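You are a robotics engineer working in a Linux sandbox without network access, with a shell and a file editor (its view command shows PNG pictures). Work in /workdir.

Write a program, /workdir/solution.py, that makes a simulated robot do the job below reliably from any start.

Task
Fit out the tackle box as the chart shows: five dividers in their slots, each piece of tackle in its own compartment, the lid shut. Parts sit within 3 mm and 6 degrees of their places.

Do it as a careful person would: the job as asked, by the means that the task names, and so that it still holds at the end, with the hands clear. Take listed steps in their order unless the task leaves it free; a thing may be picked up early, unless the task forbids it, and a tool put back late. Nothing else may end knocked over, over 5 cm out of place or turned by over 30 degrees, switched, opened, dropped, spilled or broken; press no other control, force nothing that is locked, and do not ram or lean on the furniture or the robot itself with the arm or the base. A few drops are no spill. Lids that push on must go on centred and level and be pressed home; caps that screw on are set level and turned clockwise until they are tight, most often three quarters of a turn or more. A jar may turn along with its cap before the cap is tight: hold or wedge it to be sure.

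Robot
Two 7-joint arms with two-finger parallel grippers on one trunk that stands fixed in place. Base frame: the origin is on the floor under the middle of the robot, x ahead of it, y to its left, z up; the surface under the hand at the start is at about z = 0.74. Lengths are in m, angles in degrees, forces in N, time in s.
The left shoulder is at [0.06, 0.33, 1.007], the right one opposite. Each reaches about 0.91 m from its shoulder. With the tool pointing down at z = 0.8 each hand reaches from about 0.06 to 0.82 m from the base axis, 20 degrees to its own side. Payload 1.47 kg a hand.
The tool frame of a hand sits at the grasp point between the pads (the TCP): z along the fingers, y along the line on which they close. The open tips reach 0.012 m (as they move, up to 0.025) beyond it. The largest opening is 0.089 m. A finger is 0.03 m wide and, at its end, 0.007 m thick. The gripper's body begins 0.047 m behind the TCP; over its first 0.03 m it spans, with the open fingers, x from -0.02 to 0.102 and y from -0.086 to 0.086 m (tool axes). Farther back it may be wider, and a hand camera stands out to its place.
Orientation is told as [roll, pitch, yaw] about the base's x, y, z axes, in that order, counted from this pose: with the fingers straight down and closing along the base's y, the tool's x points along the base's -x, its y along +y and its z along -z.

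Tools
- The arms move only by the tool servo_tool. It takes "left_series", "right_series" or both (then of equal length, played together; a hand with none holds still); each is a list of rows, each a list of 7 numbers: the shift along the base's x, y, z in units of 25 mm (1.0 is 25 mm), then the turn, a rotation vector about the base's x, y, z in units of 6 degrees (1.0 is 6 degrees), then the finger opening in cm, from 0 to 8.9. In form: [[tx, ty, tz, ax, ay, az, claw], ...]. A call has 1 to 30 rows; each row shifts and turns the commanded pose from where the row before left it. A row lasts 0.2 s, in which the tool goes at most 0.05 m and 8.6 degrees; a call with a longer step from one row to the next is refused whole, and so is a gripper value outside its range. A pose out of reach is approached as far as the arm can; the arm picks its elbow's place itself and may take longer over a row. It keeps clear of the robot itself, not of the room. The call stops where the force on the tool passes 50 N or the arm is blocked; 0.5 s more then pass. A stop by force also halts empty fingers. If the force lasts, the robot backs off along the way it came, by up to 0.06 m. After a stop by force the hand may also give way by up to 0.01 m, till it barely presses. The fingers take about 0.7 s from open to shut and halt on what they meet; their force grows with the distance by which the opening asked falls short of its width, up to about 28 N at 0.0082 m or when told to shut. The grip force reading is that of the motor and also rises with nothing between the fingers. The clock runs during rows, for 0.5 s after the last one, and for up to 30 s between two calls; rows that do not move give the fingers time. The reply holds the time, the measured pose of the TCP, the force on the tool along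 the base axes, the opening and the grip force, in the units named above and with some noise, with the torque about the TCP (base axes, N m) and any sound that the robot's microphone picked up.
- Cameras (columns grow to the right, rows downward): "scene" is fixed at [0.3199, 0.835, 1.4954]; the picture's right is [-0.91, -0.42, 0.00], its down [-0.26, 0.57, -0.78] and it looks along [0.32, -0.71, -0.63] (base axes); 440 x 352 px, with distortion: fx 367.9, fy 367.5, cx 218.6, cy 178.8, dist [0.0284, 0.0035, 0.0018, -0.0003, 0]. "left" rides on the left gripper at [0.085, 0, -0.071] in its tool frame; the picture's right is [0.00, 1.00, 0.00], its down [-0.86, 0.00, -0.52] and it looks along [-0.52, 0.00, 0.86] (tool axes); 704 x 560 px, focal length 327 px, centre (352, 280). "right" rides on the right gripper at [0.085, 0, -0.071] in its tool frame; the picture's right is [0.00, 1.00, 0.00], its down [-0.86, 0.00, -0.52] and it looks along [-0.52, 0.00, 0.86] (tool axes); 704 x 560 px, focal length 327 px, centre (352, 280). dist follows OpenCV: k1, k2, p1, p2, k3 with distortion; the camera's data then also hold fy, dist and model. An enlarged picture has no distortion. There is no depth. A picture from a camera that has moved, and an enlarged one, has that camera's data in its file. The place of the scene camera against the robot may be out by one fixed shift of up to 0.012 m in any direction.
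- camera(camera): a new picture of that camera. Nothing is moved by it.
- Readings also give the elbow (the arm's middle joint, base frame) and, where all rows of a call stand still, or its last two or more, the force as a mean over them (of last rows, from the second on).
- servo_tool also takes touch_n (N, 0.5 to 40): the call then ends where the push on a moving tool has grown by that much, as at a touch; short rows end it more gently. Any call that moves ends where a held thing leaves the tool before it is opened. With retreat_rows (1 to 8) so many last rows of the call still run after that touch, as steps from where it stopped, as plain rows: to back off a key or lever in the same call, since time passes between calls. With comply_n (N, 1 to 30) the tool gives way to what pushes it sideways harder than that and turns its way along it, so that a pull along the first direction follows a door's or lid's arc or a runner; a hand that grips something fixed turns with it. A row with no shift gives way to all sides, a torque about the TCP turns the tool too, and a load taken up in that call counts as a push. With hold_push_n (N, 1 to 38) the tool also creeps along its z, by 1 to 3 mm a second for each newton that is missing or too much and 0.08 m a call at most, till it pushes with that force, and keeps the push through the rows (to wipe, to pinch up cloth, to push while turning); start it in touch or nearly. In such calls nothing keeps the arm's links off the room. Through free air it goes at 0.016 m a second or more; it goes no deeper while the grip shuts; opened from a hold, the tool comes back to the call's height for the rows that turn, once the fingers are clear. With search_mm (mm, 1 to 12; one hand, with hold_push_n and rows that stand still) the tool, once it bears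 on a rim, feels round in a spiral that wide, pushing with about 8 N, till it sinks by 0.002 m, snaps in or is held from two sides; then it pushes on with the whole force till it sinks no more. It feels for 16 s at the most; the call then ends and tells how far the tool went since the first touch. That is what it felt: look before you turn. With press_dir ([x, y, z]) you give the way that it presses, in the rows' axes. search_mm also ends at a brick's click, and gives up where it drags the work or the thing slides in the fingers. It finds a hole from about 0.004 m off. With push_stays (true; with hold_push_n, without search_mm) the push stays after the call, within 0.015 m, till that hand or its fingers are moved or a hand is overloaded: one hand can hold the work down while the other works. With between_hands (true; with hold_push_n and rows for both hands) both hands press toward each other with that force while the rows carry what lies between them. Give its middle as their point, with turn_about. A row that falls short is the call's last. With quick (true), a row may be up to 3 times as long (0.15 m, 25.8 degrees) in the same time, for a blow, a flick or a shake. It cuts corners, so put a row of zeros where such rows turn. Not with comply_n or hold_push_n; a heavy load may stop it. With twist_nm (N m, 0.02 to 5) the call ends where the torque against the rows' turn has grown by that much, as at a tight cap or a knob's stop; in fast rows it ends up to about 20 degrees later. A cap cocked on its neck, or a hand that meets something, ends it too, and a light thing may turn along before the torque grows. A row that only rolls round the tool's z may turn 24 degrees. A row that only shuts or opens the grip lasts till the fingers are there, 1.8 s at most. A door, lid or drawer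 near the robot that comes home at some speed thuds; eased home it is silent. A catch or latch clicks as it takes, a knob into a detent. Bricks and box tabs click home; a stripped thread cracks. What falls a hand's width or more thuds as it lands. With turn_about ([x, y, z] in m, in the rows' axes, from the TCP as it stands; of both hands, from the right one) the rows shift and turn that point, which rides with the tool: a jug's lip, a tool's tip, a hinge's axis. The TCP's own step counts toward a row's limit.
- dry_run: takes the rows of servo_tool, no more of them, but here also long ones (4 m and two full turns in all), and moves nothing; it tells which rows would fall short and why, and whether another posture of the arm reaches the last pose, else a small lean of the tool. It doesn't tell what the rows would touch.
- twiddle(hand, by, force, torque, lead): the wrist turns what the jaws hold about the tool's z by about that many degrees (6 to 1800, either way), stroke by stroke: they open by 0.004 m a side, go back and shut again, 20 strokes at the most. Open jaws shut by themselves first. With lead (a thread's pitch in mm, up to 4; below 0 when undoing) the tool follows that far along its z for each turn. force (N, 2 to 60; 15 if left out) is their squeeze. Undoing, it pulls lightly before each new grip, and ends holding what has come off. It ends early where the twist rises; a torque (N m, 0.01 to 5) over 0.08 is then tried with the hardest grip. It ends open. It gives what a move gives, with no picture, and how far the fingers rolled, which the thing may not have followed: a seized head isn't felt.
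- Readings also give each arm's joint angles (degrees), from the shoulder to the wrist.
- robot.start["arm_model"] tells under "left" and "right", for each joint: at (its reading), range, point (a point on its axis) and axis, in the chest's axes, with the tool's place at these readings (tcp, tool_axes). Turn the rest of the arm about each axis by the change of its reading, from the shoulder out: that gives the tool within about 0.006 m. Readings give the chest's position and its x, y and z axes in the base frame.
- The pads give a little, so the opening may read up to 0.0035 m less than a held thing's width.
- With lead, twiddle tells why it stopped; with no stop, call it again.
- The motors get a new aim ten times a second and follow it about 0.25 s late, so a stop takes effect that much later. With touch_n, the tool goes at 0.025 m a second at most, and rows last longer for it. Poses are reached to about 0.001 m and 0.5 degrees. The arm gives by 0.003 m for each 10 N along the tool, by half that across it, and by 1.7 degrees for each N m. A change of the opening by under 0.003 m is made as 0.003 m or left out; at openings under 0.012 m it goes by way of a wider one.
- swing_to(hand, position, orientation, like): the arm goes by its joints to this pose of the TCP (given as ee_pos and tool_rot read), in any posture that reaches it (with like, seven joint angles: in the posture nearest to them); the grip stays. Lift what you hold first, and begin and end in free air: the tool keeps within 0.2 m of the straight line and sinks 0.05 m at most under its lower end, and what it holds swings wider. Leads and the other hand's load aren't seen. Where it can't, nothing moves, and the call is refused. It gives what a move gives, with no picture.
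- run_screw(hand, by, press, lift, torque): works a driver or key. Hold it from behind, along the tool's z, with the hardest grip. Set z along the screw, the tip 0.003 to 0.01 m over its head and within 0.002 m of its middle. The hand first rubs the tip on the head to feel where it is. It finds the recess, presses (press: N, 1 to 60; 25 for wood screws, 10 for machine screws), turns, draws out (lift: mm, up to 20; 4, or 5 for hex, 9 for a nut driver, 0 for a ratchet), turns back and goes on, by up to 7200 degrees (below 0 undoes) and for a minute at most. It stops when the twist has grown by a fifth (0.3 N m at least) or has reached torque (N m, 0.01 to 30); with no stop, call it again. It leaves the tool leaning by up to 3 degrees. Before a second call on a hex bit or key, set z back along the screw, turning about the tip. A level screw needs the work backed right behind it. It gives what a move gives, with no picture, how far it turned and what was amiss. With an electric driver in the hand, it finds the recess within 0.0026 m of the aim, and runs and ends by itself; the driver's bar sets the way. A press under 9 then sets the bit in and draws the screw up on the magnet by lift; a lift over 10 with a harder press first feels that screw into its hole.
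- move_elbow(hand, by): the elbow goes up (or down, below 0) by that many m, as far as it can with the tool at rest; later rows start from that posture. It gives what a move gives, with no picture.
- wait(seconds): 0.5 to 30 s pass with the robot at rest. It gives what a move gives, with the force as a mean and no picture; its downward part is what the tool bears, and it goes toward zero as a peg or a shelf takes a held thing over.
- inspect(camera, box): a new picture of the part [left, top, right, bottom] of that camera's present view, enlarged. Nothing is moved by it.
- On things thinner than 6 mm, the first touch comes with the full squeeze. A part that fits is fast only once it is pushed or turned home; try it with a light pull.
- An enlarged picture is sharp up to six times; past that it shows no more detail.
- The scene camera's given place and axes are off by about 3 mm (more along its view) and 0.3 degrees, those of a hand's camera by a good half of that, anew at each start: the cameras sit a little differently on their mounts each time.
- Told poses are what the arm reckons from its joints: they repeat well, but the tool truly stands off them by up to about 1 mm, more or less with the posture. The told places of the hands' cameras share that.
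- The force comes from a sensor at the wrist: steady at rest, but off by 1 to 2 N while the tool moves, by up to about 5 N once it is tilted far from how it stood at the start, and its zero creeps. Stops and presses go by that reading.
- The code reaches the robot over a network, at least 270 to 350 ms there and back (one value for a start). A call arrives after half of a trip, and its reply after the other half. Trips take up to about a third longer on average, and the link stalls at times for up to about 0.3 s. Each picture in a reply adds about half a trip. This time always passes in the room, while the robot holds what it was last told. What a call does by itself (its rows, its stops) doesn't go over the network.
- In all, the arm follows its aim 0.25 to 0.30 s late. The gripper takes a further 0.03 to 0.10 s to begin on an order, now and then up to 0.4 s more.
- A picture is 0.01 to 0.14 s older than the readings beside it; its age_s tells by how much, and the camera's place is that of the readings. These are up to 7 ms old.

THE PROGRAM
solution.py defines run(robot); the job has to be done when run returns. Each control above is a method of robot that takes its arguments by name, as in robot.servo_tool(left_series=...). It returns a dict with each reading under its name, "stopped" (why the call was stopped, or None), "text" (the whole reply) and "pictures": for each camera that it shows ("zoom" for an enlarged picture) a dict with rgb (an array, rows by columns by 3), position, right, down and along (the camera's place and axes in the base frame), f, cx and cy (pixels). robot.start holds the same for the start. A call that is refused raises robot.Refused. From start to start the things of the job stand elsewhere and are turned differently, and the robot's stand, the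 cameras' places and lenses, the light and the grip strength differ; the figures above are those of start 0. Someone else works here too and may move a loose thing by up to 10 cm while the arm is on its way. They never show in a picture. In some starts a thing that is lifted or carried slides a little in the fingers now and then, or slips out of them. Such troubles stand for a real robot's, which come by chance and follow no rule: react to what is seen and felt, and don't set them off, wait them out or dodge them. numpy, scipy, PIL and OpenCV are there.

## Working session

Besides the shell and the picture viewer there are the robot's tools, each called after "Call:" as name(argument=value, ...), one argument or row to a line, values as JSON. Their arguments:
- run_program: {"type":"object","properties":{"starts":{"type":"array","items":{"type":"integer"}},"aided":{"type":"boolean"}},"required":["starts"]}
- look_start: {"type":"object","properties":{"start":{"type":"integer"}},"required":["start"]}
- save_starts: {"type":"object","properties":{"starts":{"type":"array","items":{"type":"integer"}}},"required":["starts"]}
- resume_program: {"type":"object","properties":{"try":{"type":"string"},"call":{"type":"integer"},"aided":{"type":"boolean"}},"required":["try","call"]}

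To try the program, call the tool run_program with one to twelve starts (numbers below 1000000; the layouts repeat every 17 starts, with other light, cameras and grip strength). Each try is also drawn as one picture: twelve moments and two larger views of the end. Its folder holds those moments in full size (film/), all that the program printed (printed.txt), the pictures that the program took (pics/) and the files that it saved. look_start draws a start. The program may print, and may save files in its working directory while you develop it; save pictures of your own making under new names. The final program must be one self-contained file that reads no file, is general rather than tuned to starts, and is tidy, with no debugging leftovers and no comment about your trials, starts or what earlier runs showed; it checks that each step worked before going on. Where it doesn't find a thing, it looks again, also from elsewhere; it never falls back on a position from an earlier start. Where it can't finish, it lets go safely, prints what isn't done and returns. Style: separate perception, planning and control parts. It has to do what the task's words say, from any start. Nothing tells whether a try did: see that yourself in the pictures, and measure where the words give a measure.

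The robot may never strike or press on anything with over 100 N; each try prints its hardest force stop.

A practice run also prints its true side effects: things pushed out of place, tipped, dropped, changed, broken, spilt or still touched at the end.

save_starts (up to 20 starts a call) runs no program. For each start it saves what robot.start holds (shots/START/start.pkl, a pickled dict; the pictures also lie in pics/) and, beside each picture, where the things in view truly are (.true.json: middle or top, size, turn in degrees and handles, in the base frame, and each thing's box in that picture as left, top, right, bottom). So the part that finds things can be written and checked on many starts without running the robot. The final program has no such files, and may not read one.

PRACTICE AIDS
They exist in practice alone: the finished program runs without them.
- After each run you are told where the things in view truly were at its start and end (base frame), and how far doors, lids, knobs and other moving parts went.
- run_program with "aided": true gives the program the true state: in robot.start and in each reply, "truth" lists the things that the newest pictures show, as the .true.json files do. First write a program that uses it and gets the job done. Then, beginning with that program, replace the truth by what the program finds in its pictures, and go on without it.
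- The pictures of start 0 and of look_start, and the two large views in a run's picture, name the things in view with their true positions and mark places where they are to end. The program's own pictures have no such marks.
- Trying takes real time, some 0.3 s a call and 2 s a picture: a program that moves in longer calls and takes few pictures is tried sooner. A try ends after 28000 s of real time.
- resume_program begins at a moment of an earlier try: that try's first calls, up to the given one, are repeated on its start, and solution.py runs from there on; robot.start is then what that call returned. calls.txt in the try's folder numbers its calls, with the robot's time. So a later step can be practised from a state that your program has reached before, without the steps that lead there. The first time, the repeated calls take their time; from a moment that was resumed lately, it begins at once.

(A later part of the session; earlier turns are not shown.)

```bash
cd /workdir && awk -F'[][ ]' '$2>=470 && $2<=850' runs/075_start491/log.txt | cut -c1-220
```

```text
[472 897s] in_hand True err -0,-0,-0 yaw 0 tilt 0/0 moved 0.0mm 0.0deg gap 0.042
[473 902s] let go 551,-93,774 y-21 l0 drop 0 F [-0.3, 0.6, 1.0]
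[474 904s]    grip 0.042 ask 0.0442 -> 0.0437
[475 906s]    lifted F [-0.5, 0.2, 0.4]
[484 919s] inspect True leader spool m0.87 err 1,-1,-0 yaw 0 tilt 0/0 OFF -0,-0 y-69 [478, 483]
[490 930s] inspect True popper m0.84 err -1,-0,0 yaw 0 tilt 0/0  [487, 490]
[490 930s] choose popper 0s None
[490 930s] choose popper 1s None
[490 930s] choose popper 0s None
[490 930s] choose popper 0s None
[496 943s]   reply ["stopped in row 8 (right hand): the force on the tool changed by as much as was asked; the commanded pose now lies on the row's l
[499 954s] PRINT drag popper True 7 745,-382,832 y-120 l0 8s
[505 961s] inspect True popper m0.90 err -1,-1,0 yaw -1 tilt 0/0  [502, 505]
[506 961s] choose popper 0s right 761,-338,769 y69 l8 open 32/14.3 -> 611,-88,773 y-110 l8 drop 0 shift 0
[506 961s] PICK popper tip in thing -35,0,-4 closing [-0. -1. -0.] along [-0.14  0.   -0.99] w 14.3 inbox False z 748
[508 965s] confirm True m0.87 err -0,-0,0 yaw -1 tilt 0/0
[513 975s] picked gap 0.0137
[520 986s] in_hand True err 1,0,-1 yaw -1 tilt 0/1 moved 0.0mm 0.0deg gap 0.0137
[521 991s] let go 610,-88,773 y-110 l8 drop -0 F [-0.2, 0.6, 0.2]
[522 992s]    grip 0.0137 ask 0.0159 -> 0.016
[523 994s]    lifted F [-0.1, 0.4, 0.2]
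[531 1002s] inspect True popper m0.90 err 0,-1,-0 yaw 0 tilt 0/0 OFF -1,0 y1 [526, 530]
[531 1002s] choose float 1s None
[534 1015s] choose float 3s right 786,-255,776 y-31 l38 open 22/17.4 -> 485,-4,778 y-112 l29 drop 0 shift 0
[534 1015s] PICK float tip in thing -29,3,5 closing [-0.   -0.87  0.5 ] along [-0.27 -0.48 -0.83] w 17.4 inbox False z 748
[536 1023s] confirm True m0.81 err -3,1,-0 yaw 0 tilt 7/19
[540 1031s]   not held: gap 0.0 want 0.0174
[542 1034s] PRINT Setback: the fingers missed the float.
[549 1048s] inspect True float m0.82 err 0,-0,-0 yaw -0 tilt 7/54  [545, 549]
[549 1048s] choose float 1s None
[549 1048s] choose float 2s None
[549 1048s] choose float 2s None
[549 1048s] choose float 2s None
[550 1048s]   dry right hand would fall short: row 3 (row 3: the arm is stretched; short by 0.02 m and 0.0 degrees; no clear posture reaches the last pose from here; it does with the tool turned by [8.0, -25.0, -15.0] 
[550 1048s] drag float False 16 750,-250,849 y88 l21 2s
[550 1048s] drag float False 16 360,460,1000 y40 l0 0s
[550 1048s] PRINT Setback: no way to take the float was found.
[557 1072s] inspect True float m0.82 err 0,-0,-0 yaw -0 tilt 7/54  [553, 557]
[557 1072s] choose float 1s None
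[558 1072s] choose float 3s right 789,-247,776 y-29 l38 open 22/17.4 -> 485,-4,778 y-112 l29 drop 0 shift 0
[558 1072s] PICK float tip in thing -29,3,5 closing [-0.   -0.87  0.5 ] along [-0.27 -0.48 -0.83] w 17.4 inbox False z 748
[560 1078s] confirm True m0.84 err -0,-0,-0 yaw -0 tilt 7/54
[564 1086s]   reply ['stopped in row 1 (right hand): the held thing left the tool; the commanded pose is now the measured one']
[564 1086s]   not held: gap 0.0 want 0.0174
[566 1089s] PRINT Setback: the fingers missed the float.
[570 1101s] inspect False float m0.84 err -3,-7,6 yaw -7 tilt 1/19  []
[581 1125s] survey right False flo 0.57 board 616,-335,746 rack 615,214,746
[588 1151s] inspect True float m0.86 err -1,-0,-0 yaw -4 tilt 3/19  [585, 588]
[588 1151s] choose float 1s None
[589 1151s] choose float 2s right 766,-223,776 y-178 l44 open 22/17.3 -> 469,-62,779 y62 l37 drop 0 shift 0
[589 1151s] PICK float tip in thing -19,5,9 closing [ 0.    0.87 -0.5 ] along [-0.62 -0.39 -0.68] w 17.3 inbox False z 750
[591 1158s] confirm True m0.84 err -1,-0,-0 yaw -3 tilt 3/19
[596 1168s]   reply ['stopped in row 3 (right hand): the held thing left the tool; the commanded pose is now the measured one']
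[596 1168s]   not held: gap 0.0 want 0.0147
[596 1168s] PRINT Setback: the float slipped out.
[596 1168s]   not held: gap 0.0 want 0.0147
[596 1168s]   not held: gap 0.0 want 0.0147
[597 1174s]   reply ['heard: click']
[606 1185s] survey right False flo 0.83 board 616,-335,746 rack 615,214,746
[610 1205s] inspect False float m0.83 err -2,-6,4 yaw -8 tilt 13/161  []
[621 1227s] survey right False flo 0.82 board 616,-335,746 rack 615,214,746
[625 1247s] inspect False float m0.82 err -1,-6,3 yaw -8 tilt 13/161  []
[642 1283s] survey left False  board 616,-335,746 rack 616,211,746
[656 1315s] survey right True flo 0.83 board 616,-336,746 rack 616,213,746
[660 1339s] inspect False float m0.83 err -1,-4,2 yaw -5 tilt 10/161  []
[674 1363s] survey left True  board 616,-336,746 rack 616,212,746
[674 1363s] PRINT Setback: the float wasn't found.
[682 1393s]   dry right hand would fall short: row 1 (row 1: joint 1 at its end (1 is at the shoulder); short by 0.017 m and 0.0 degrees; another posture of the arm reaches the last pose)
[683 1393s]   dry right hand would fall short: row 1 (row 1: joint 1 at its end (1 is at the shoulder); short by 0.017 m and 8.0 degrees; another posture of the arm reaches the last pose)
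[684 1393s]   dry right hand would fall short: row 2 (row 2: joint 1 at its end (1 is at the shoulder); short by 0.019 m and 17.0 degrees; another posture of the arm reaches the last pose)
[685 1393s]   dry right hand would fall short: row 5 (row 5: joint 1 at its end (1 is at the shoulder); short by 0.017 m and 46.0 degrees; another posture of the arm reaches the last pose)
[686 1393s]   dry right hand would fall short: row 3 (row 3: joint 1 at its end (1 is at the shoulder); short by 0.02 m and 27.0 degrees; another posture of the arm reaches the last pose)
[687 1393s]   dry right hand would fall short: row 6 (row 6: joint 1 at its end (1 is at the shoulder); short by 0.017 m and 50.0 degrees; another posture of the arm reaches the last pose)
[688 1393s]   dry right hand would fall short: row 4 (row 4: joint 1 at its end (1 is at the shoulder); short by 0.019 m and 40.0 degrees; another posture of the arm reaches the last pose)
[689 1393s]   dry right hand would fall short: row 4 (row 4: joint 1 at its end (1 is at the shoulder); short by 0.019 m and 33.0 degrees; another posture of the arm reaches the last pose)
[691 1405s] unwound right -21,-29,-2,139,-1,70,-162
[697 1415s] slot (0, 1) False err 1,-1,-0 yaw -1 tilt 0/0
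[697 1415s] slot (0, 4) True err 0,-1,-0 yaw -1 tilt 0/0
[703 1424s] slot (1, 2) True err 1,-1,-0 yaw -1 tilt 0/0
[703 1424s] slot (1, 5) True err -1,-1,-0 yaw -1 tilt 0/0
[709 1434s] slot (2, 3) True err 1,-2,-0 yaw -1 tilt 0/0
[722 1460s] inspect False minnow m0.86 err 2,-3,-0 yaw -0 tilt 0/0 OFF 0,1 y-1 []
[735 1488s] inspect False crank m0.87 err 1,-2,-0 yaw -2 tilt 0/0 OFF -1,-0 y-2 []
[748 1517s] inspect False sinker m0.70 err -0,-1,-0 yaw 0 tilt 0/0 OFF -0,0 y-69 []
[761 1545s] inspect False bead tub m0.85 err 2,-1,-1 yaw 0 tilt 0/0 OFF -1,-1 y-69 []
[774 1573s] inspect False leader spool m0.87 err 0,-1,-0 yaw 0 tilt 0/0 OFF -0,-0 y-69 []
[787 1600s] inspect False popper m0.90 err -1,-2,-0 yaw -1 tilt 0/0 OFF -1,0 y1 []
[797 1617s] survey left False  board 616,-336,746 rack 616,211,746
[809 1644s] inspect True divider m0.69 err -21,47,25 yaw 85 tilt 2/0  [806, 809]
[813 1657s] choose divider 3s right 543,-9,807 y-115 l1 open 21/3.0 -> 605,49,783 y159 l2 drop 0 shift 0
[813 1657s] PICK divider tip in thing -0,-0,-1 closing [ 0. -1.  0.] along [-0.04 -0.   -1.  ] w 3.0 inbox False z 784
[815 1659s] confirm True m0.37 err -22,48,25 yaw 88 tilt 2/0
[819 1667s]   not held: gap 0.0 want 0.0030
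[821 1670s] PRINT Setback: the fingers missed the divider.
[827 1678s] inspect True divider m0.68 err -20,47,22 yaw 85 tilt 3/0  [824, 827]
[828 1678s] choose divider 0s right 544,-9,805 y65 l0 open 21/3.0 -> 605,48,783 y-21 l3 drop 0 shift 0
[828 1678s] PICK divider tip in thing -0,0,-1 closing [-0.  1. -0.] along [-0.05 -0.   -1.  ] w 3.0 inbox False z 781
[831 1692s] confirm True m0.36 err -22,52,22 yaw 90 tilt 3/0
[835 1700s]   not held: gap 0.0 want 0.0030
[837 1703s] PRINT Setback: the fingers missed the divider.
[843 1710s] inspect True divider m0.75 err -21,49,5 yaw 88 tilt 9/0  [840, 843]
[843 1710s] choose divider 0s None
[843 1710s] choose divider 0s None
[843 1710s] choose divider 0s None
[846 1719s] PRINT Setback: the divider has moved.
```

View /workdir/runs/075_start491/film.png

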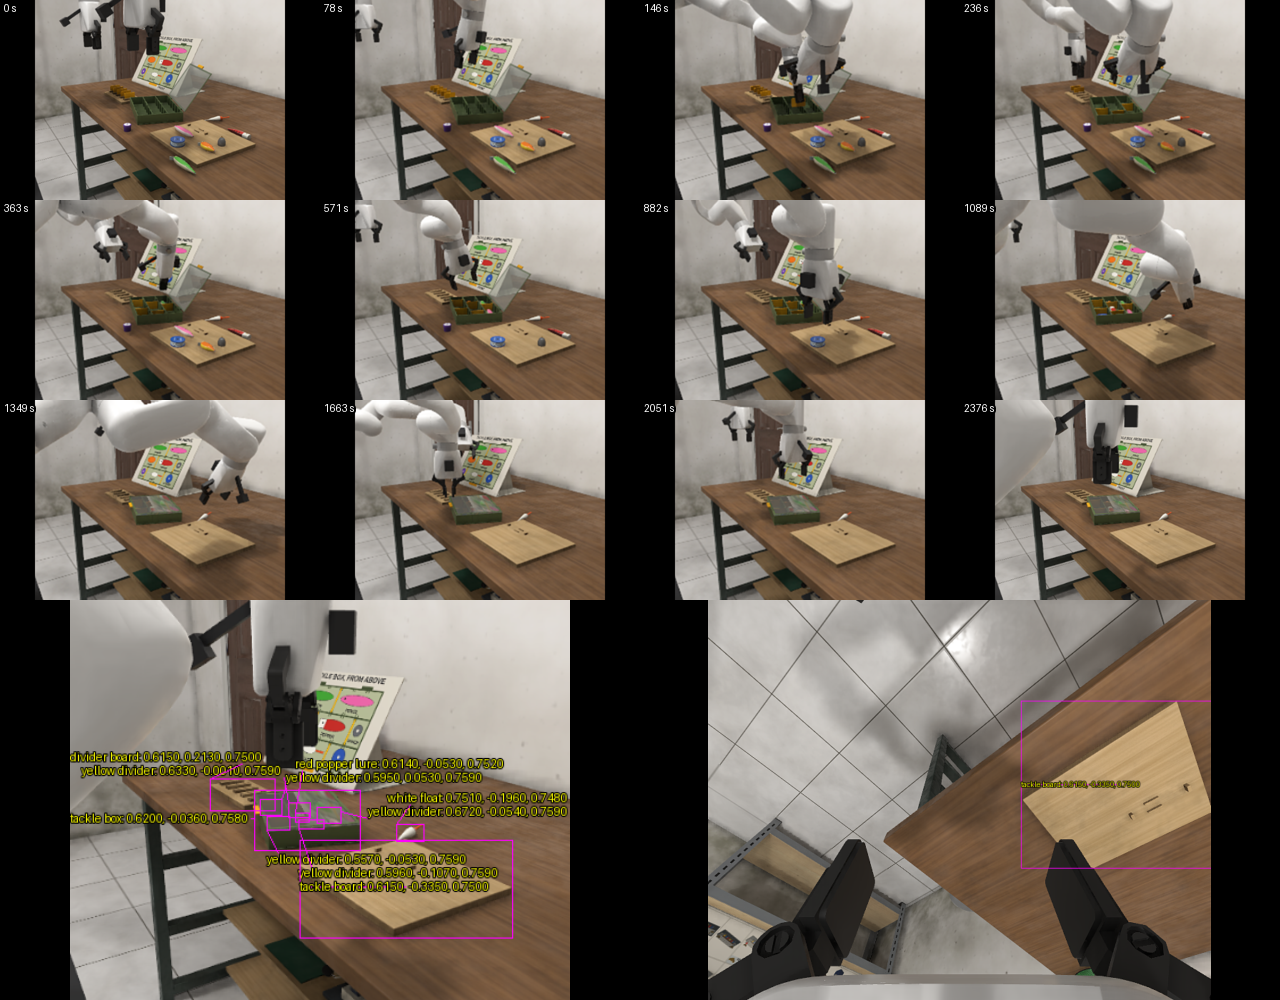

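```bash
cd /workdir && sed -n 586,612p runs/075_start491/calls.txt | cut -c1-700
```

```text
586 1148.0 s dry_run
587 1151.1 s servo_tool
588 1151.5 s camera
589 1154.6 s dry_run
590 1158.2 s servo_tool
591 1158.5 s camera
592 1160.1 s servo_tool
593 1162.5 s servo_tool
594 1164.8 s servo_tool
595 1166.1 s servo_tool
596 1167.5 s servo_tool
597 1173.8 s servo_tool
598 1174.2 s camera
599 1176.7 s servo_tool
600 1177.0 s camera
601 1179.5 s servo_tool
602 1179.9 s camera
603 1182.2 s servo_tool
604 1182.5 s camera
605 1184.7 s servo_tool
606 1185.0 s camera
607 1194.0 s dry_run
608 1200.9 s servo_tool
609 1204.8 s servo_tool
610 1205.1 s camera
611 1212.6 s servo_tool
612 1215.6 s servo_tool
```

```bash
cd /workdir && cat src/l_moves.py src/j_plan.py
```

```text
def is_alike(tool, other):
    shift, angle = tool.apart(other)
    return shift < 0.012 and angle < 12


def hover_pose(tool, load, height):
    """The tool pose raised until both its fingers and its load are that high over the rim."""
    lowest = min(load.points(tool)[:, 2].min(), finger_points(tool, load.width)[:, 2].min())
    return tool.raised(max(RIM_Z + height - lowest, 0.002))


def straight_entry(release, load):
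    """Tool poses that lower a piece of tackle. Once the fingers are inside, they give up the margin at their side."""
    length = np.linalg.norm(release.shift)
    back = release.shift * min(length, 0.0012) / max(length, 1e-6)
    return [hover_pose(release.tool, load, 0.004), release.tool.raised(0.004), release.tool.shifted(-back)]


def tilted_entry(seated, load, box):
    """Tool poses that lead a divider into its slot.

    It fits its lane too closely to go straight in. One corner dips in first, well clear of the front wall, and is
    brought up against that wall; then the divider is turned upright and goes down.
    """
    divider, back, hinge = seated @ load.pose, box.R[:, 0], box.R[:, 1]
    corner = divider.p - DIVIDER.half[0] * back - DIVIDER.half[2] * UP

    def pose(inward, height, tilt):
        return seated.turned_about(corner, -tilt * hinge).shifted(inward * back + (box.p[2] + height - corner[2]) * UP)

    stages = [pose(0.0018, 0.005, 8), pose(0.0018, -0.003, 8), pose(-0.0009, -0.0035, 8), pose(-0.0012, -0.004, 0),
              pose(-0.0005, -0.009, 0)]
    return [stage for stage in stages for _ in range(2)] + [seated.shifted(-0.0005 * back)]


def slide_between(start, end, count=5):
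    """Poses that lead from one pose to another by a straight shift and a steady turn."""
    angle = turn_vector(end.R @ start.R.T)
    return [start.turned(angle * part).shifted((end.p - start.p) * part) for part in np.linspace(0, 1, count)]


def crest_of(thing):
    """The middle of a thing's top."""
    points = thing.pose.apply(thing.kind.points)
    top = points[:, 2].max()
    return np.array([*points[points[:, 2] > top - 0.001, :2].mean(0), top])


def open_places(reach, thing, scene):
    """Costs and poses near by to which a thing can be drawn; those in which it can be gripped are the cheap ones.

    A long thing rolls when it is drawn sideways, so it is rather turned or drawn nearly along its length.
    """
    kind, pose, box = thing.kind, thing.pose, scene.box
    near, is_long = nearby(scene.obstacles(thing), pose.p, 0.3), kind.form == "long"
    ways = (20, -20, 160, -160, 0, 180, 90, -90) if is_long else range(0, 360, 45)
    goals = [(150 * length + 8 * (is_long and abs(way) == 90), pose.shifted(length * spin(pose.yaw + way)[:, 0]))
             for way, length in product(ways, (0.012, 0.025, 0.04))]
    if scene.is_over_box(pose.p):
        aligned = pose.turned(UP * wrap(box.yaw + 90 - pose.yaw, 180)) if is_long else pose
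        inward = -wrap(box.local(pose.p)[0], LANE_PITCH)
        goals += [(150 * abs(along), aligned.shifted(box.R @ [inward, along, 0]))
                  for along in (0, -0.005, 0.005, -0.012, 0.012)]
    else:
        goals = [goal for goal in goals if scene.room(np.array([2 * goal[1].p - pose.p]))[0] > 0.01]
        goals += [(abs(angle) / 15, pose.turned_about(crest_of(thing), UP * angle))
                  for angle in (-18, 18, -35, 35) if is_long]
    heights = pose.apply(kind.rough_skin)[:, 2]
    upper = kind.rough_skin[heights > heights.min() + 0.002]
    margin = min(clearance(pose.apply(upper), near), 0) - 0.001
    good = 0
    for cost, goal in sorted(goals, key=lambda goal: goal[0]):
        if good < 6 and (goal.apart(pose)[0] > 0.003 or goal.apart(pose)[1] > 5) and all(
                is_clear(step.apply(upper), near, margin) for step in slide_between(pose, goal)):
            ease = next(plan_grasps(reach, Sighting(kind, goal), near), None)
            good += ease is not None
            yield min(cost + ease[0], 24) if ease else 32 - cost, goal


def plan_drags(reach, thing, goals, obstacles):
    """The ways, best first, to draw a thing to one of the goals with the shut fingers pressed on its top.

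    Each is the goal and the tool's poses on the way.
    """
    crest, near, presses = crest_of(thing), nearby(obstacles, thing.pose.p, 0.3), []
    is_long = thing.kind.form == "long"
    for yaw, pitch, roll in product(range(0, 360, 45), (0, -15, 15, -30, 30), (0, -15, 15)):
        tool = tool_pose(crest, yaw + is_long * thing.pose.yaw, pitch, roll)
        tips = finger_points(tool, 0.0)
        tool = tool.shifted(crest - tips[tips[:, 2] < tips[:, 2].min() + 0.0005].mean(0))
        askew = 2 * abs(np.sin(np.radians(yaw))) + 20 * is_long * abs(tool.R[:, 2] @ thing.pose.R[:, 1])
        cost = reach.strain(tool.raised(0.02)) + 2 * lean_cost(tool.R[2, 2]) + askew
        presses += [(cost + 300 * abs(aside), tool.shifted(aside * tool.R[:, 0]))
                    for aside in ((0,) if pitch else (0, -0.005, 0.005, -0.01, 0.01))]

    def work_out(tool, goal):
        way = [step @ thing.pose.inverse() @ tool for step in slide_between(thing.pose, goal)]
        if all(is_clear(finger_points(pose, 0.0), near, 0.0005) and is_clear(body_points(pose, 0.0), near, 0.006)
               for pose in [*way, tool.raised(0.012), tool.raised(0.03)]):
            return 0.0, (goal, way)
        return None

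    options = [(press[0] + cost, press[1], goal) for press, (cost, goal) in product(presses, goals)]
    return (result for _, result in in_order(options, work_out))


def plan_box_draw(reach, box):
    """Tool poses for shut fingers that hook behind the box's front wall and draw it near; none if it is near enough."""
    excess = np.linalg.norm((box.p - reach.shoulder)[:2]) - BOX_REACH
    if excess < 0:
        return []
    hook = tool_pose(box.apply([lane_x(0), 0, tip_reach(0.0) - 0.009]), box.yaw - 90 * reach.sign)
    return [hook, hook.shifted(-(0.016 + min(excess + 0.025, 0.07)) * box.R[:, 0])]


def fork_pose(box, angle, lean, side_lean, yaw, gap, offset):
    """The tool pose with the lid's tab between the fingers, offset from their middle toward the far finger.

    The fingers close across the hinge. They lean forward, toward the box, and sideways about their closing line. The
    more squarely they point at the lid, the farther they have to reach past the tab to get behind it.
    """
    axes = box.R @ turn([0, -lean, 0]) @ turn([side_lean, 0, 0]) @ spin(yaw) @ FINGERS_DOWN
    far, forward = box.R @ turn([0, -lean, 0]) @ [1, 0, 0], box.R @ turn([0, -lean, 0]) @ -UP
    tips = np.array([[side * 0.015, 0, tip_reach(gap)] for side in (-1, 1)]) @ axes.T
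    leading = tips[np.argmax(tips @ forward)] * min(abs(side_lean) / 20, 0.6) + tips.mean(0) * max(
        1 - abs(side_lean) / 20, 0.4)
    depth = np.interp(angle, (15, 60), (0.009, 0.013)) + np.interp(angle + lean, (130, 145, 155), (0, 0.005, 0.012))
    depth -= ((tips - leading) @ forward).max()
    tab = lid_frame(box, angle).apply([-TAB_END, 0, 0.0015])
    return Pose(tab + depth * forward - offset * far - leading, axes)


def plan_lid_ways(reach, box, angle):
    """Costs and lists of (tool pose, opening) that lead the lid from an angle to shut.

    The far finger draws the lid past the upright; from there on it rests on the near finger.
    """
    angles = [angle, *np.arange(angle, 12, -2.5), *np.arange(12, -2.5, -1.5)]
    for first, last, side, yaw in product((10, 20, 30), (55, 42), (0, 15, 30), (-90, 90)):
        way = []
        for number, now in enumerate(angles):
            lean = np.interp(now, (10, 80, 110), (last, max(first - 10, 15), first))
            gap = np.interp(now, (88, 118), (0.018, 0.085 if first > 15 else 0.06))
            offset = np.interp(now, (66, 76), (-1, 1)) * (gap / 2 - 0.003) - (0.01 if number == 0 else 0)
            way.append((fork_pose(box, now, lean, -side * reach.sign, yaw, gap, offset), gap))
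        if hand_clearance(*way[0], lid_blocks(box, angle)) > 0.003:
            strain = max(reach.strain(pose) for pose, _ in way[::5])
            if strain < np.inf:
                yield strain + (first / 10) ** 2 + side / 6 + (55 - last) / 6, way

# ======================================================================================================================
# Planning
# ======================================================================================================================

@dataclass(frozen=True, eq=False)
class Reach:
    """What one arm can reach, from its model."""
    shoulder: np.ndarray
    length: float
    wrist_back: float
    wrist_aside: float
    sign: int

    @staticmethod
    def of(readings, side):
        model = readings["arm_model"][side]
        points = np.array(model["point"])
        wrist = Pose(np.array(model["tcp"]), np.array(model["tool_axes"]).T).local(points[5])
        length = np.linalg.norm(points[3] - points[1]) + np.linalg.norm(points[5] - points[3])
        return Reach(points[1] + readings["chest position"], length, -wrist[2], np.hypot(*wrist[:2]),
                     1 if side == "left" else -1)

    def spare(self, tool):
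        """How much farther the arm could stretch at that pose."""
        shoulder = tool.local(self.shoulder)
        return self.length - np.hypot(shoulder[2] + self.wrist_back, np.hypot(*shoulder[:2]) - self.wrist_aside)

    def middle_yaw(self, tool):
        """The yaw at which the last joint is in the middle of its range of nearly one turn."""
        return heading(tool.p - self.wrist_back * tool.R[:, 2] - self.shoulder) + 180 * self.sign

    def within(self, tool, spare=0.02):
        """The pose, drawn toward the shoulder until the arm has that much to spare."""
        toward = unit((self.shoulder - tool.p) * [1, 1, 0])
        poses = (tool.shifted(toward * way) for way in np.arange(0, 0.4, 0.01))
        return next((pose for pose in poses if self.spare(pose) >= spare), tool)

    def strain(self, tool):
        """A cost for a pose that stretches the arm or winds up the wrist; infinite out of reach."""
        spare = self.spare(tool)
        if spare < 0.012:
            return np.inf
        spare_turn = 180 - abs(wrap(lean_and_yaw(tool.R)[1] - self.middle_yaw(tool)))
        return 150 * max(0.035 - spare, 0) + max(25 - spare_turn, 0) * (0.15 if spare > 0.08 else 0.4)

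    def sweep(self, start, yaw, goals, step, turn_step=8.0):
        """Poses along straight moves through the goals, which turn the way round that the last joint allows."""
        poses = []
        for goal in goals:
            lean, (last_lean, last_yaw) = lean_and_yaw(start.R)[0], lean_and_yaw(goal.R)
            last_yaw, middle = yaw + wrap(last_yaw - yaw), self.middle_yaw(goal)
            if abs(last_yaw - middle) > 183 and (abs(last_yaw - yaw) > 20 or np.linalg.norm(goal.p - start.p) > 0.12):
                last_yaw = middle + wrap(last_yaw - middle)
            angle = np.linalg.norm(last_lean - lean) + abs(last_yaw - yaw)
            count = int(np.ceil(max(np.linalg.norm(goal.p - start.p) / step, angle / turn_step, 1)))
            poses += [Pose(start.p + t * (goal.p - start.p),
                           turn(lean + t * (last_lean - lean)) @ spin(yaw + t * (last_yaw - yaw)) @ FINGERS_DOWN)
                      for t in np.arange(1, count + 1) / count]
            start, yaw = goal, last_yaw
        return poses


def lean_cost(rise):
    """A cost for a tool whose fingers point along a direction with that z."""
    return (np.degrees(np.arccos(np.clip(-rise, -1, 1))) / 12) ** 2


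@lru_cache(maxsize=None)
def hand_points(fifths_of_mm):
    gap = fifths_of_mm / 5000
    return (np.concatenate([block.surface(0.004) for block in finger_blocks(gap)]),
            np.concatenate([block.surface(0.014) for block in body_blocks(gap)]))


def finger_points(tool, gap):
    return tool.apply(hand_points(round(gap * 5000))[0])


def body_points(tool, gap):
    return tool.apply(hand_points(round(gap * 5000))[1])


def distances(points, obstacles, enough):
    """The least distance of the points from each obstacle that may be nearer than enough; below 0 inside it."""
    columns = np.ascontiguousarray(points.T)
    low, high = columns.min(1), columns.max(1)
    middle, radius = (low + high) / 2, np.linalg.norm(high - low) / 2
    return (float(obstacle.distance(points).min()) for obstacle in obstacles
            if obstacle.distance(middle) - radius < enough)


def clearance(points, obstacles, enough=0.03):
    return min([enough, *distances(points, obstacles, enough)])


def is_clear(points, obstacles, margin):
    return all(distance >= margin for distance in distances(points, obstacles, margin))


def hand_clearance(tool, gap, obstacles, enough=0.03):
    return clearance(body_points(tool, gap), obstacles, clearance(finger_points(tool, gap), obstacles, enough))


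def nearby(obstacles, point, radius):
    """The obstacles within a radius of a point, nearest first."""
    return sorted((obstacle for obstacle in obstacles if obstacle.distance(point) < radius),
                  key=lambda obstacle: obstacle.distance(point))
```

```bash
cd /workdir && cat src/k_scene.py
```

```text
@dataclass
class Scene:
    """What is known of the table at present. It is stale once something is found to have been moved."""
    box: Pose = None
    lid: float = LID_OPEN
    chart: Chart = None
    board: Pose = None
    rack: Pose = None
    things: list = field(default_factory=list)
    seated: set = field(default_factory=set)
    bare: dict = field(default_factory=dict)
    stale: bool = False

    def move_box(self, box):
        """Takes a new pose of the box; what lies in it goes along."""
        box = box.at_height(RIM_Z)
        for thing in self.things:
            if self.is_over_box(thing.pose.p):
                thing.pose = box @ self.box.inverse() @ thing.pose
        self.box = box

    def move_rack(self, rack):
        """Takes a new pose of the rack; what stands in it goes along."""
        for thing in filter(self.is_racked, self.things):
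            thing.pose = rack @ self.rack.inverse() @ thing.pose
        self.rack = rack

    def things_of(self, kind):
        return [thing for thing in self.things if thing.kind is kind]

    def is_over_box(self, point, margin=0.0):
        return (np.abs(self.box.local(point)[:2]) < BOX_HALF + margin).all()

    def is_on_box_floor(self, thing):
        return (self.is_over_box(thing.pose.p) and thing.pose.apply(thing.kind.points)[:, 2].min() < FLOOR_Z + 0.002
                and flattened(thing.kind, thing.pose).apart(thing.pose)[1] < 5)

    def is_racked(self, thing):
        return thing.kind is DIVIDER and self.rack is not None and any(
            thing.pose.apart(place)[0] < 0.008 and thing.pose.apart(place)[1] < 1 for place in rack_places(self.rack))

    def is_seated(self, thing):
        return thing.kind is DIVIDER and any(thing.pose.apart(divider_seat(self.box, *slot))[0] < 0.012
                                             for slot in self.seated)

    def is_packed(self, kind):
        return any(thing.match > 0 and lies_in(thing, self.box, self.chart.compartments[kind])
                   for thing in self.things_of(kind))

    def levels(self, thing):
        """The heights on which a thing may lie where it is."""
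        def over(board, kind, margin):
            points = board.local(thing.pose.apply(thing.kind.rough_skin))
            return (np.abs(points[:, :2]) < kind.half[:2] + margin).all(1)

        if self.is_over_box(thing.pose.p):
            return (FLOOR_Z,) if thing.pose.p[2] < RIM_Z - 0.008 else (FLOOR_Z, RIM_Z)
        edge = -0.008 if thing.kind is DIVIDER else 0.005
        if self.rack is None or over(self.rack, RACK, edge).any():
            return TABLE_Z, BOARD_Z, BOARD_Z + RAIL_HEIGHT
        if self.board and over(self.board, BOARD, 0.0).all():
            return (BOARD_Z,)
        return (TABLE_Z, BOARD_Z) if self.board is None or over(self.board, BOARD, edge).any() else (TABLE_Z,)

    def spool_rests(self, point):
        """The poses in which the spool can lie with its middle over a point: flat, or leaning on the board's edge."""
        if self.is_over_box(point):
            return [SPOOL.resting(Pose(point), FLOOR_Z)]
        outward = np.ones(3)
        if self.board:
            local = self.board.local(point) * [1, 1, 0]
            outward = self.board.R @ (local - np.clip(local, -BOARD.half, BOARD.half))
        gap = np.linalg.norm(outward)
        leaning = spin(heading(outward)) @ turn([0, np.interp(gap, (0, 0.005, 0.018, 0.022), (38, 33, 19, 17)), 0])
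        return [SPOOL.resting(Pose(point, axes), level) for axes, level, can_be in (
            (np.eye(3), BOARD_Z, gap < 0.003), (leaning, TABLE_Z, 0 < gap < 0.025), (np.eye(3), TABLE_Z, gap > 0.019))
            if can_be]

    def room(self, points):
        """How far round each of the points the table is bare."""
        cells = ((points[:, :2] - WORK_AREA[0]) / PLAN_CELL).T
        return np.max([np.zeros(len(points))]
                      + [ndimage.map_coordinates(plan, cells, order=0) for plan in self.bare.values()], 0)

    def boards(self):
        return (board_blocks(self.board) if self.board else []) + (rack_blocks(self.rack) if self.rack else [])

    def screens(self, thing=None):
        """What may hide a thing from a camera."""
        if self.box is None:
            return []
        blocks = wall_blocks(self.box) + lid_blocks(self.box, self.lid) + ([self.chart.block] if self.chart else [])
        blocks += [Block(divider_seat(self.box, *slot), DIVIDER.half) for slot in self.seated]
        if thing is not None:
            blocks += [Block(other.pose, DIVIDER.half) for other in self.things_of(DIVIDER) if other is not thing]
            points = thing.pose.apply(thing.kind.rough_skin)
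            blocks += [block for block in nearby(self.boards(), thing.pose.p, 0.04)
                       if block.corners()[:, 2].max() > min(points[:, 2].max(), BOARD_Z + RAIL_HEIGHT - 0.0005)
                       and is_clear(points, [block], -0.002)]
        return blocks

    def obstacles(self, apart_from=None):
        return ([TABLE] + self.screens() + ([floor_block(self.box), *rib_blocks(self.box)] if self.box else [])
                + self.boards() + [thing for thing in self.things if thing is not apart_from])


def lies_in(thing, box, cell):
    """Whether a thing lies down in a compartment."""
    points = box.local(thing.pose.apply(thing.kind.points)) - cell.middle
    return (np.abs(points[:, :2]) < cell.half + 0.005).all() and points[:, 2].max() < -0.001


def faces_right(thing, box, cell):
    """Whether a thing is turned roughly as the chart shows it."""
    if thing.kind.form == "long":
        return abs(wrap(thing.pose.yaw - box.yaw - 90 * cell.head)) < 45
    return thing.kind is SPOOL or thing.pose.R[2, 2] > 0.7


def neat_pose(thing, box, cell):
    """The thing's pose, slid to the middle of a compartment and turned along its lane."""
    pose = thing.pose.shifted((box.apply(cell.middle) - thing.pose.apply([*thing.kind.centre, 0])) * [1, 1, 0])
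    return pose.turned(UP * wrap(box.yaw + 90 - pose.yaw, 180)) if thing.kind.form == "long" else pose


def sits_right(thing, box, cell):
    """Whether a thing lies within the task's tolerance of its place."""
    shift, angle = neat_pose(thing, box, cell).apart(thing.pose)
    return faces_right(thing, box, cell) and shift < PLACE_SHIFT and angle < PLACE_ANGLE


# ---- Ways and viewpoints ---------------------------------------------------------------------------------------------

def plan_route(reach, start, yaw, goal, gap, obstacles, load):
    """Poses to pass through to a goal, with the hand and its load clear of the obstacles; None if there are none."""
    def room(pose):
        free = hand_clearance(pose, gap, obstacles, 0.02)
        return free if load is None else clearance(load.points(pose), obstacles, free)

    def routes():
        yield [goal]
        for height, drawn_in in product((0.8, 0.85, 0.9, 0.98), (0.02, 0.1, 0.2)):
            height = max(height, min(start.p[2], goal.p[2]))
            yield [*(reach.within(pose.at_height(max(pose.p[2], height)), drawn_in) for pose in (start, goal)), goal]

    if room(goal) < 0:
        return None
    wanted, best = min(room(start), room(goal)) - 0.003, (0.0, None)
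    for route in routes():
        least = np.inf
        for pose in reach.sweep(start, yaw, route, 0.02, 12.0):
            least = min(least, room(pose), 0.02 + reach.spare(pose))
            if least < min(best[0], wanted):
                break
        if least >= wanted:
            return route
        if least > best[0]:
            best = (least, route)
    return best[1]


def camera_pose(position, target, above=8.0):
    """The tool pose that has its camera at a position, looking over a target so that the fingers don't hide it."""
    sight = np.asarray(target) - position
    pitch = angle_between(CAMERA.R[:, 2], UP) - angle_between(sight, -UP) - above
    return Pose(np.array(position, float), tool_pose(position, heading(sight), pitch).R) @ Pose(-CAMERA.p)


def close_view(reach, point, yaw, obstacles):
    """The cost and the tool pose of the best view of a point from near by, with a yaw near the given one; or None."""
    options = []
    for offset, pitch, roll in product((-15, 0, 15), (0, -15, 15, -30), (0, -15, 15)):
        tool = tool_pose(point, yaw + offset, pitch, roll) @ Pose(np.array([0, 0, -0.1]))
        options.append((reach.strain(tool) + lean_cost(tool.R[2, 2]) + abs(offset) / 10, tool))
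    for cost, tool in sorted(options, key=lambda option: option[0]):
        camera = (tool @ CAMERA).p
        if (cost < np.inf and hand_clearance(tool, WIDE_OPEN, obstacles) > 0.02
                and all(block.entry(camera, point - camera) > 0.8 for block in obstacles if isinstance(block, Block))):
            return cost, tool
    return None


def watch_posts(box, sign, bearings):
    """Tool poses at one side of the box, from which the camera sees what is held over it."""
    return [camera_pose(box.apply(spin(-sign * bearing) @ [-0.35, 0, 0.15]), box.p) for bearing in bearings]


# ---- Taking hold and letting go --------------------------------------------------------------------------------------

@dataclass(frozen=True, eq=False)
class Load:
    """A thing between the fingers: its pose in the tool frame and the opening that it leaves them."""
    kind: Kind
    pose: Pose
    width: float

    @property
    def opening(self):
        """An opening that just frees it."""
        return self.width + (0.008 if self.kind is DIVIDER else 0.0022)

    def slid(self, pose, width):
        """The load at another pose between the fingers, which keep it in their middle and square to them."""
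        squared = pose.turned(swing(pose.R @ self.pose.R[1], [0, 1, 0]))
        return Load(self.kind, squared.shifted([0, self.pose.p[1] - pose.p[1], 0]), width)

    def points(self, tool):
        return (tool @ self.pose).apply(self.kind.rough_skin)


@dataclass(frozen=True, eq=False)
class Grasp:
    """A tool pose round a thing, the load that it makes, and the opening to come with."""
    tool: Pose
    load: Load
    opening: float

    @property
    def way_in(self):
        return most_downward(self.tool.R[:, 1])


@dataclass(frozen=True, eq=False)
class Rest:
    """A pose in which a thing may be left, from which heights it may be let go, and how far along x it may be off."""
    pose: Pose
    cost: float
    drops: tuple
    leeway: float = 0.0


@dataclass(frozen=True, eq=False)
class Release:
    """Where to let go of a thing for a rest; it is then above that rest by the drop and beside it by the shift."""
    rest: Rest
    tool: Pose
    drop: float
    shift: np.ndarray


COST_LIMIT = 52.0
BOX_REACH = 0.672  # From a shoulder to the middle of a box whose back lane and lid the hand can still get at.
GENTLE_DROP, SNUG_DROP = 0.012, 0.0095
TURNING_HOLDS = (Hold(0.0055), Hold(0.0055, 0.009, 0, 1), Hold(0.0055, -0.009, 0, 1))
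PLAYS = ((0.0045, 9), (0.007, 5), (0.012, 2), (0.018, 0))  # By how much open fingers clear a thing, and its cost.
PAD = grid(np.linspace(-PAD_HALF, PAD_HALF, 61), [0.0], np.linspace(-0.012, 0, 13))


def most_downward(closing):
    return unit(closing * closing[2] - UP)


def closing_lines(thing):
    """The directions along which the fingers may close on a thing, each with the pose to go by and the holds."""
    kind, pose = thing.kind, thing.pose
    if kind.form == "plate":
        by_edges = tuple(Hold(0.0013, place, 0, 2) for place in (-0.01, 0.01, 0.0))
        lines = [(pose.R[:, 1], kind.holds)] if abs(pose.R[2, 1]) < 0.8 else []
        lines += [(line, by_edges) for line in pose.R.T[::2] if abs(line[2]) < 0.55 and abs(pose.R[2, 1]) > 0.3]
        return [(sign * line, pose, holds) for line, holds in lines for sign in (-1, 1)]
    axis = pose.R[:, 0 if kind.form == "long" else 2]
    upright = abs(axis[2]) > 0.7
    level = unit(cross(axis, [0, 1, 0] if upright else UP))
    lines = [turn(axis * angle) @ level for angle in range(0, 360, 15 if upright else 10)]
    if kind.form == "long":
        return [(line, pose, kind.holds) for line in lines if abs(line[2]) < 0.55]
    stands = axis[2] > 0.7 or (upright and kind is SPOOL)

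    def rolled(line):
        return Pose(pose.p, np.column_stack([cross(line, axis), line, axis]))

    by_ends = [(sign * axis, rolled(level), (Hold(0.004, 0, 0, 3),)) for sign in (-1, 1) if abs(axis[2]) < 0.4]
    return by_ends + [(line, rolled(line), kind.holds if stands else TURNING_HOLDS)
                      for line in lines if abs(line[2]) < 0.55]


def tips_at(pose, axes, hold):
    """The tool's axes at the middle between the finger tips, placed for a hold on a thing."""
    line, pad = axes[:, 1], PAD @ axes.T
    along, down = min(pose.R.T, key=lambda axis: abs(axis[2]) + 5 * abs(axis @ line)), most_downward(line)
    if hold.side:
        corner = PAD_HALF * axes[:, 0] * -np.sign(hold.side * along @ axes[:, 0])
        return Pose(pose.p + hold.place * along - corner + hold.bite / (axes[:, 2] @ down) * axes[:, 2], axes)
    depth = pad @ down
    chord = (pad @ along)[depth > depth.max() - 0.003]
    middle = (chord.max() + chord.min()) / 2
    return Pose(pose.p + (hold.place - middle) * along + (hold.bite - depth.max()) * down, axes)


def grasp_at(kind, pose, tips, hold, obstacles):
    """The cost of the best grasp with the finger tips about as given, and that grasp; None where there's no room."""
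    skin, down = tips.local(pose.apply(kind.skin)), most_downward(tips.R[:, 1])
    between = skin[(np.abs(skin[:, 0]) <= PAD_HALF) & (skin[:, 2] <= 0), 1]
    if len(between) < 4:
        return None
    width, thin = np.ptp(between), kind is DIVIDER and hold not in kind.holds
    asides = (0,) if hold.side or thin else (0, -0.004, 0.004, -0.008, 0.008)
    shorts = (0, 0.0015, 0.003)[:2 if hold.side else 3] if hold.bite > 0.005 and kind is not SINKER else (0,)
    near, margin = nearby(obstacles, tips.p, 0.07), 0.0001 if thin else 0.0012

    def has_room(tool, play):
        return all(is_clear(finger_points(tool.shifted(-back * down), width + 1.15 * play), near,
                            margin / 2 if 0 < play < 0.005 else margin) for back in (0, 0.015))

    options = []
    for aside, short in product(asides, shorts):
        cost = abs(aside) * 300 + short * 1500
        tool = tips.shifted(tips.R @ [aside, 0, -tip_reach(width)] - short * down)
        if all(cost < option[0] for option in options) and has_room(tool, 0.0):
            plays = takewhile(lambda way: has_room(tool, way[0]), PLAYS)
            options += [(cost + extra, play, tool) for play, extra in plays]
    if not options:
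        return None
    cost, play, tool = min(options, key=lambda option: option[0])
    room = min(clearance(body_points(tool.shifted(-back * down), gap), obstacles, 0.015)
               for back, gap in ((0, width + play), (0.065, max(width + play, 0.05))))
    grasp = Grasp(tool, Load(kind, tool.inverse() @ pose, width), width + play)
    return (cost + 300 * (0.015 - room), grasp) if room > 0.005 else None


def release_at(reach, load, rest, obstacles, give=0.0):
    """The cost of letting go as near to a rest as the hand has room for, and that release; None where it has none.

    The fingers' margin is less by the give.
    """
    lowest = rest.pose @ load.pose.inverse()
    if reach.strain(lowest.raised(0.04)) == np.inf:
        return None
    near, options = nearby(obstacles, lowest.p, 0.06), []
    margins = ((load.width, 0.0004),) if load.kind in SNUG else ((load.width, 0.001), (load.opening, 0.0005))

    def fits(tool):
        return (all(is_clear(finger_points(tool.raised(up), gap), near, margin - give)
                    for up, (gap, margin) in product((0, 0.008, 0.016), margins))
                and is_clear(body_points(tool, load.opening), obstacles, 0.004))

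    for slide in (0, 0.0015, -0.0015, 0.003, -0.003, 0.0038, 0.005, -0.005, 0.007):
        shift, cost = slide * unit(rest.pose.R[:, 0] * [1, 1, 0] + 1e-9), (slide / 0.002) ** 2
        if abs(slide) > rest.leeway or any(cost >= option[0] for option in options):
            continue
        if fits(lowest.shifted(shift).raised(rest.drops[1])):
            drop = next(drop for drop in (*np.arange(*rest.drops, 0.0015), rest.drops[1])
                        if fits(lowest.shifted(shift).raised(drop)))
            options.append((cost + (drop / 0.004) ** 2, Release(rest, lowest.shifted(shift).raised(drop), drop, shift)))
    if not options:
        return None
    cost, release = min(options, key=lambda option: option[0])
    room = clearance(body_points(release.tool, load.opening), obstacles, 0.01)
    cost += reach.strain(release.tool.raised(0.03)) + 300 * (0.01 - room)
    return (cost, release) if cost < np.inf else None


def in_order(options, work_out, patience=25):
    """Yields (cost, result), cheap ones first; work_out gives an option's further cost and its result, or None."""
    ready = []
    for number, (cost, *option) in enumerate(sorted(options, key=lambda option: option[0])):
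        while ready and (ready[0][0] <= cost or len(ready) >= patience):
            yield heapq.heappop(ready)[::2]
        worked = work_out(*option) if cost < COST_LIMIT else None
        if worked:
            heapq.heappush(ready, (cost + worked[0], number, worked[1]))
    yield from (entry[::2] for entry in sorted(ready))


def plan_releases(reach, load, rests, obstacles):
    """The ways, best first, to leave a load in one of the rests; those that are a tight fit come last."""
    options = [(rest.cost + lean_cost(rest.pose.R[2] @ load.pose.R[2]), rest) for rest in rests]
    for give in (0.0, 0.0005):
        yield from in_order(options, partial(release_at, reach, load, obstacles=obstacles, give=give))


def approaches(reach, thing):
    """The ways to come at a thing: each one's cost, the thing's pose to go by, the finger tips' pose and the hold."""
    pitches = (0, -8, 8, -16, 16, -24, 24, -34, 34, -45, 45, -52, 52)
    for (line, pose, holds), pitch in product(closing_lines(thing), pitches):
        along = turn(line * pitch) @ most_downward(line)
        for hold in holds:
            tips = tips_at(pose, np.column_stack([cross(line, along), line, along]), hold)
            cost = reach.strain(tips.shifted(0.03 * UP - 0.025 * along)) + lean_cost(along[2]) + 18 * line[2] ** 2
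            if cost < COST_LIMIT:
                yield cost + hold.cost, pose, tips, hold


def plan_grasps(reach, thing, obstacles):
    """The easy grasps of a thing by each of its holds, best first, wherever it is to go."""
    ways = sorted(approaches(reach, thing), key=lambda way: way[0])
    options = [way for hold in {way[3] for way in ways} for way in islice((one for one in ways if one[3] == hold), 8)]
    return in_order(options, lambda *approach: grasp_at(thing.kind, *approach, obstacles))


def plan_transfers(reach, thing, rests, obstacles):
    """The pairs of a grasp and a release, best first, that bring a thing to one of the rests."""
    near, options = nearby(obstacles, thing.pose.p, 0.3), []
    ups, rest_costs = np.reshape([rest.pose.R[2] for rest in rests], (-1, 3)), [rest.cost for rest in rests]
    for cost, pose, tips, hold in approaches(reach, thing):
        costs = cost + lean_cost(ups @ pose.R.T @ tips.R[:, 2]) + rest_costs
        options += [(costs[index], (pose, tips, hold), rests[index]) for index in np.flatnonzero(costs < COST_LIMIT)]

    @lru_cache(maxsize=None)
    def grasp_for(approach):
        return grasp_at(thing.kind, *approach, near)

    def work_out(approach, rest):
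        grasp = grasp_for(approach)
        release = grasp and release_at(reach, grasp[1].load, rest, obstacles)
        return release and (grasp[0] + release[0], (grasp[1], release[1]))

    return in_order(options, work_out)


def compartment_rests(box, cell, kind, rough=False):
    """The ways to lie in a compartment as the chart shows it; if rough, any way up and let go from the rim's height."""
    if kind.form == "long":
        turns = [(0.15 * abs(roll) + (pitch / 4) ** 2,
                  spin(90 * cell.head) @ turn([0, kind.pitch + pitch, 0]) @ turn([roll, 0, 0]))
                 for roll, pitch in product((0, -7, 7, -18, 18) if rough else (0, -7, 7), (0, -7, 7))]
    else:
        sides = (0, 180) if kind is SPOOL else range(0, 360, 90) if rough else (0,)
        turns = [(3 * (roll != pitch), spin(yaw) @ turn([roll, pitch, 0]) @ turn([0, side, 0]))
                 for yaw, side in product(range(0, 360, 90), sides)
                 for roll, pitch in ((0, 0), (7, 0), (-7, 0), (0, 7), (0, -7))]
    leeway = cell.half[1] - kind.half[0] - 0.0015 if kind.form == "long" else 0.0
    drops = (SNUG_DROP if kind in SNUG else 0.0, 0.034 if rough else GENTLE_DROP)
    return [Rest(kind.resting(box @ Pose(cell.middle, axes), FLOOR_Z + 0.0005), cost, drops, leeway)
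            for cost, axes in turns]


def slot_rests(box, lane, slot):
    return [Rest(divider_seat(box, lane, slot) @ Pose(R=turn([over, 0, 0]) @ spin(yaw)), 0.0, (0.0, GENTLE_DROP))
            for over, yaw in product((0, 180), (0, 180))]


def table_turns(scene, kind, start, righting):
    """The costs and the orientations, in the box's axes, of the ways in which a thing may be set on the table.

    One move turns a thing over by a quarter at most. When righting, it has to end upright or more so than it starts;
    a squat thing that is left on the edge of its base drops onto that base.
    """
    if kind.form == "long":
        head = 90 * scene.chart.compartments[kind].head
        return [(abs(yaw) / 20 + (pitch / 6) ** 2 + abs(roll) / 6,
                 spin(head + yaw) @ turn([0, kind.pitch + pitch, 0]) @ turn([roll, 0, 0]))
                for yaw, pitch, roll in product((0, -45, 45, -90, 90, 180), (0, -12, 12), (0, -12, 12))]
    sides = [*range(0, 360, 90), *((-28, -14, 14, 28) if righting and kind in (TUB, SINKER) else ())]
    tilts = [turn([0, side, 0]) @ spin(90 * (kind is DIVIDER)) for side in sides]
    upright = abs if kind in (SPOOL, DIVIDER) else float
    return [(abs(wrap(yaw, 180)) / (45 if abs(tilt[2, 2]) < 0.5 else 180)
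             + min(2, 4 * np.sqrt(1 - upright(tilt[2, 2]))) * (1 if abs(tilt[2, 2]) < 0.5 else 3), spin(yaw) @ tilt)
            for tilt, yaw in product(tilts, range(0, 360, 30))
            if not righting or upright(tilt[2, 2]) > min(upright(start.R[2, 2]) + 0.5, 0.85)]


def table_rests(scene, kind, start, apart_from=None, righting=False):
    """Rests on bare parts of the table, preferably in front of the box, where both hands can get at a thing."""
    obstacles, ideal = scene.obstacles(apart_from)[1:], scene.box.apply([-BOX_HALF[0] - 0.045, 0, -BOX_HEIGHT])
    spots = np.pad(grid(*(np.arange(low, high, 0.01) for low, high in WORK_AREA.T)), ((0, 0), (0, 1)))
    spots = spots[scene.room(spots) > 0.03] + TABLE_Z * UP
    costs = (np.linalg.norm(spots - ideal, axis=1) + 0.4 * np.linalg.norm(spots - start.p, axis=1)
             - 2 * np.minimum(scene.room(spots), 0.055))
    chosen = []
    for spot in spots[np.argsort(costs)]:
        if (len(chosen) < 4 and all(np.linalg.norm(spot - other) > 0.07 for other in chosen)
                and is_clear(spot + UP * np.array([[0.005], [0.06], [0.12]]), obstacles, 0.04)):
            chosen.append(spot)
    rests = [Rest(kind.resting(Pose(spot, scene.box.R @ axes), TABLE_Z), cost + 1.5 * number,
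                  (0.0, 0.0 if kind is DIVIDER and abs(axes[2, 1]) < 0.5 else 0.006))
             for (number, spot), (cost, axes) in product(enumerate(chosen), table_turns(scene, kind, start, righting))]
    return [rest for rest in rests for points in [rest.pose.apply(kind.rough_skin)]
            if scene.room(points).min() > 0.015 and is_clear(points, obstacles, 0.02)]
```

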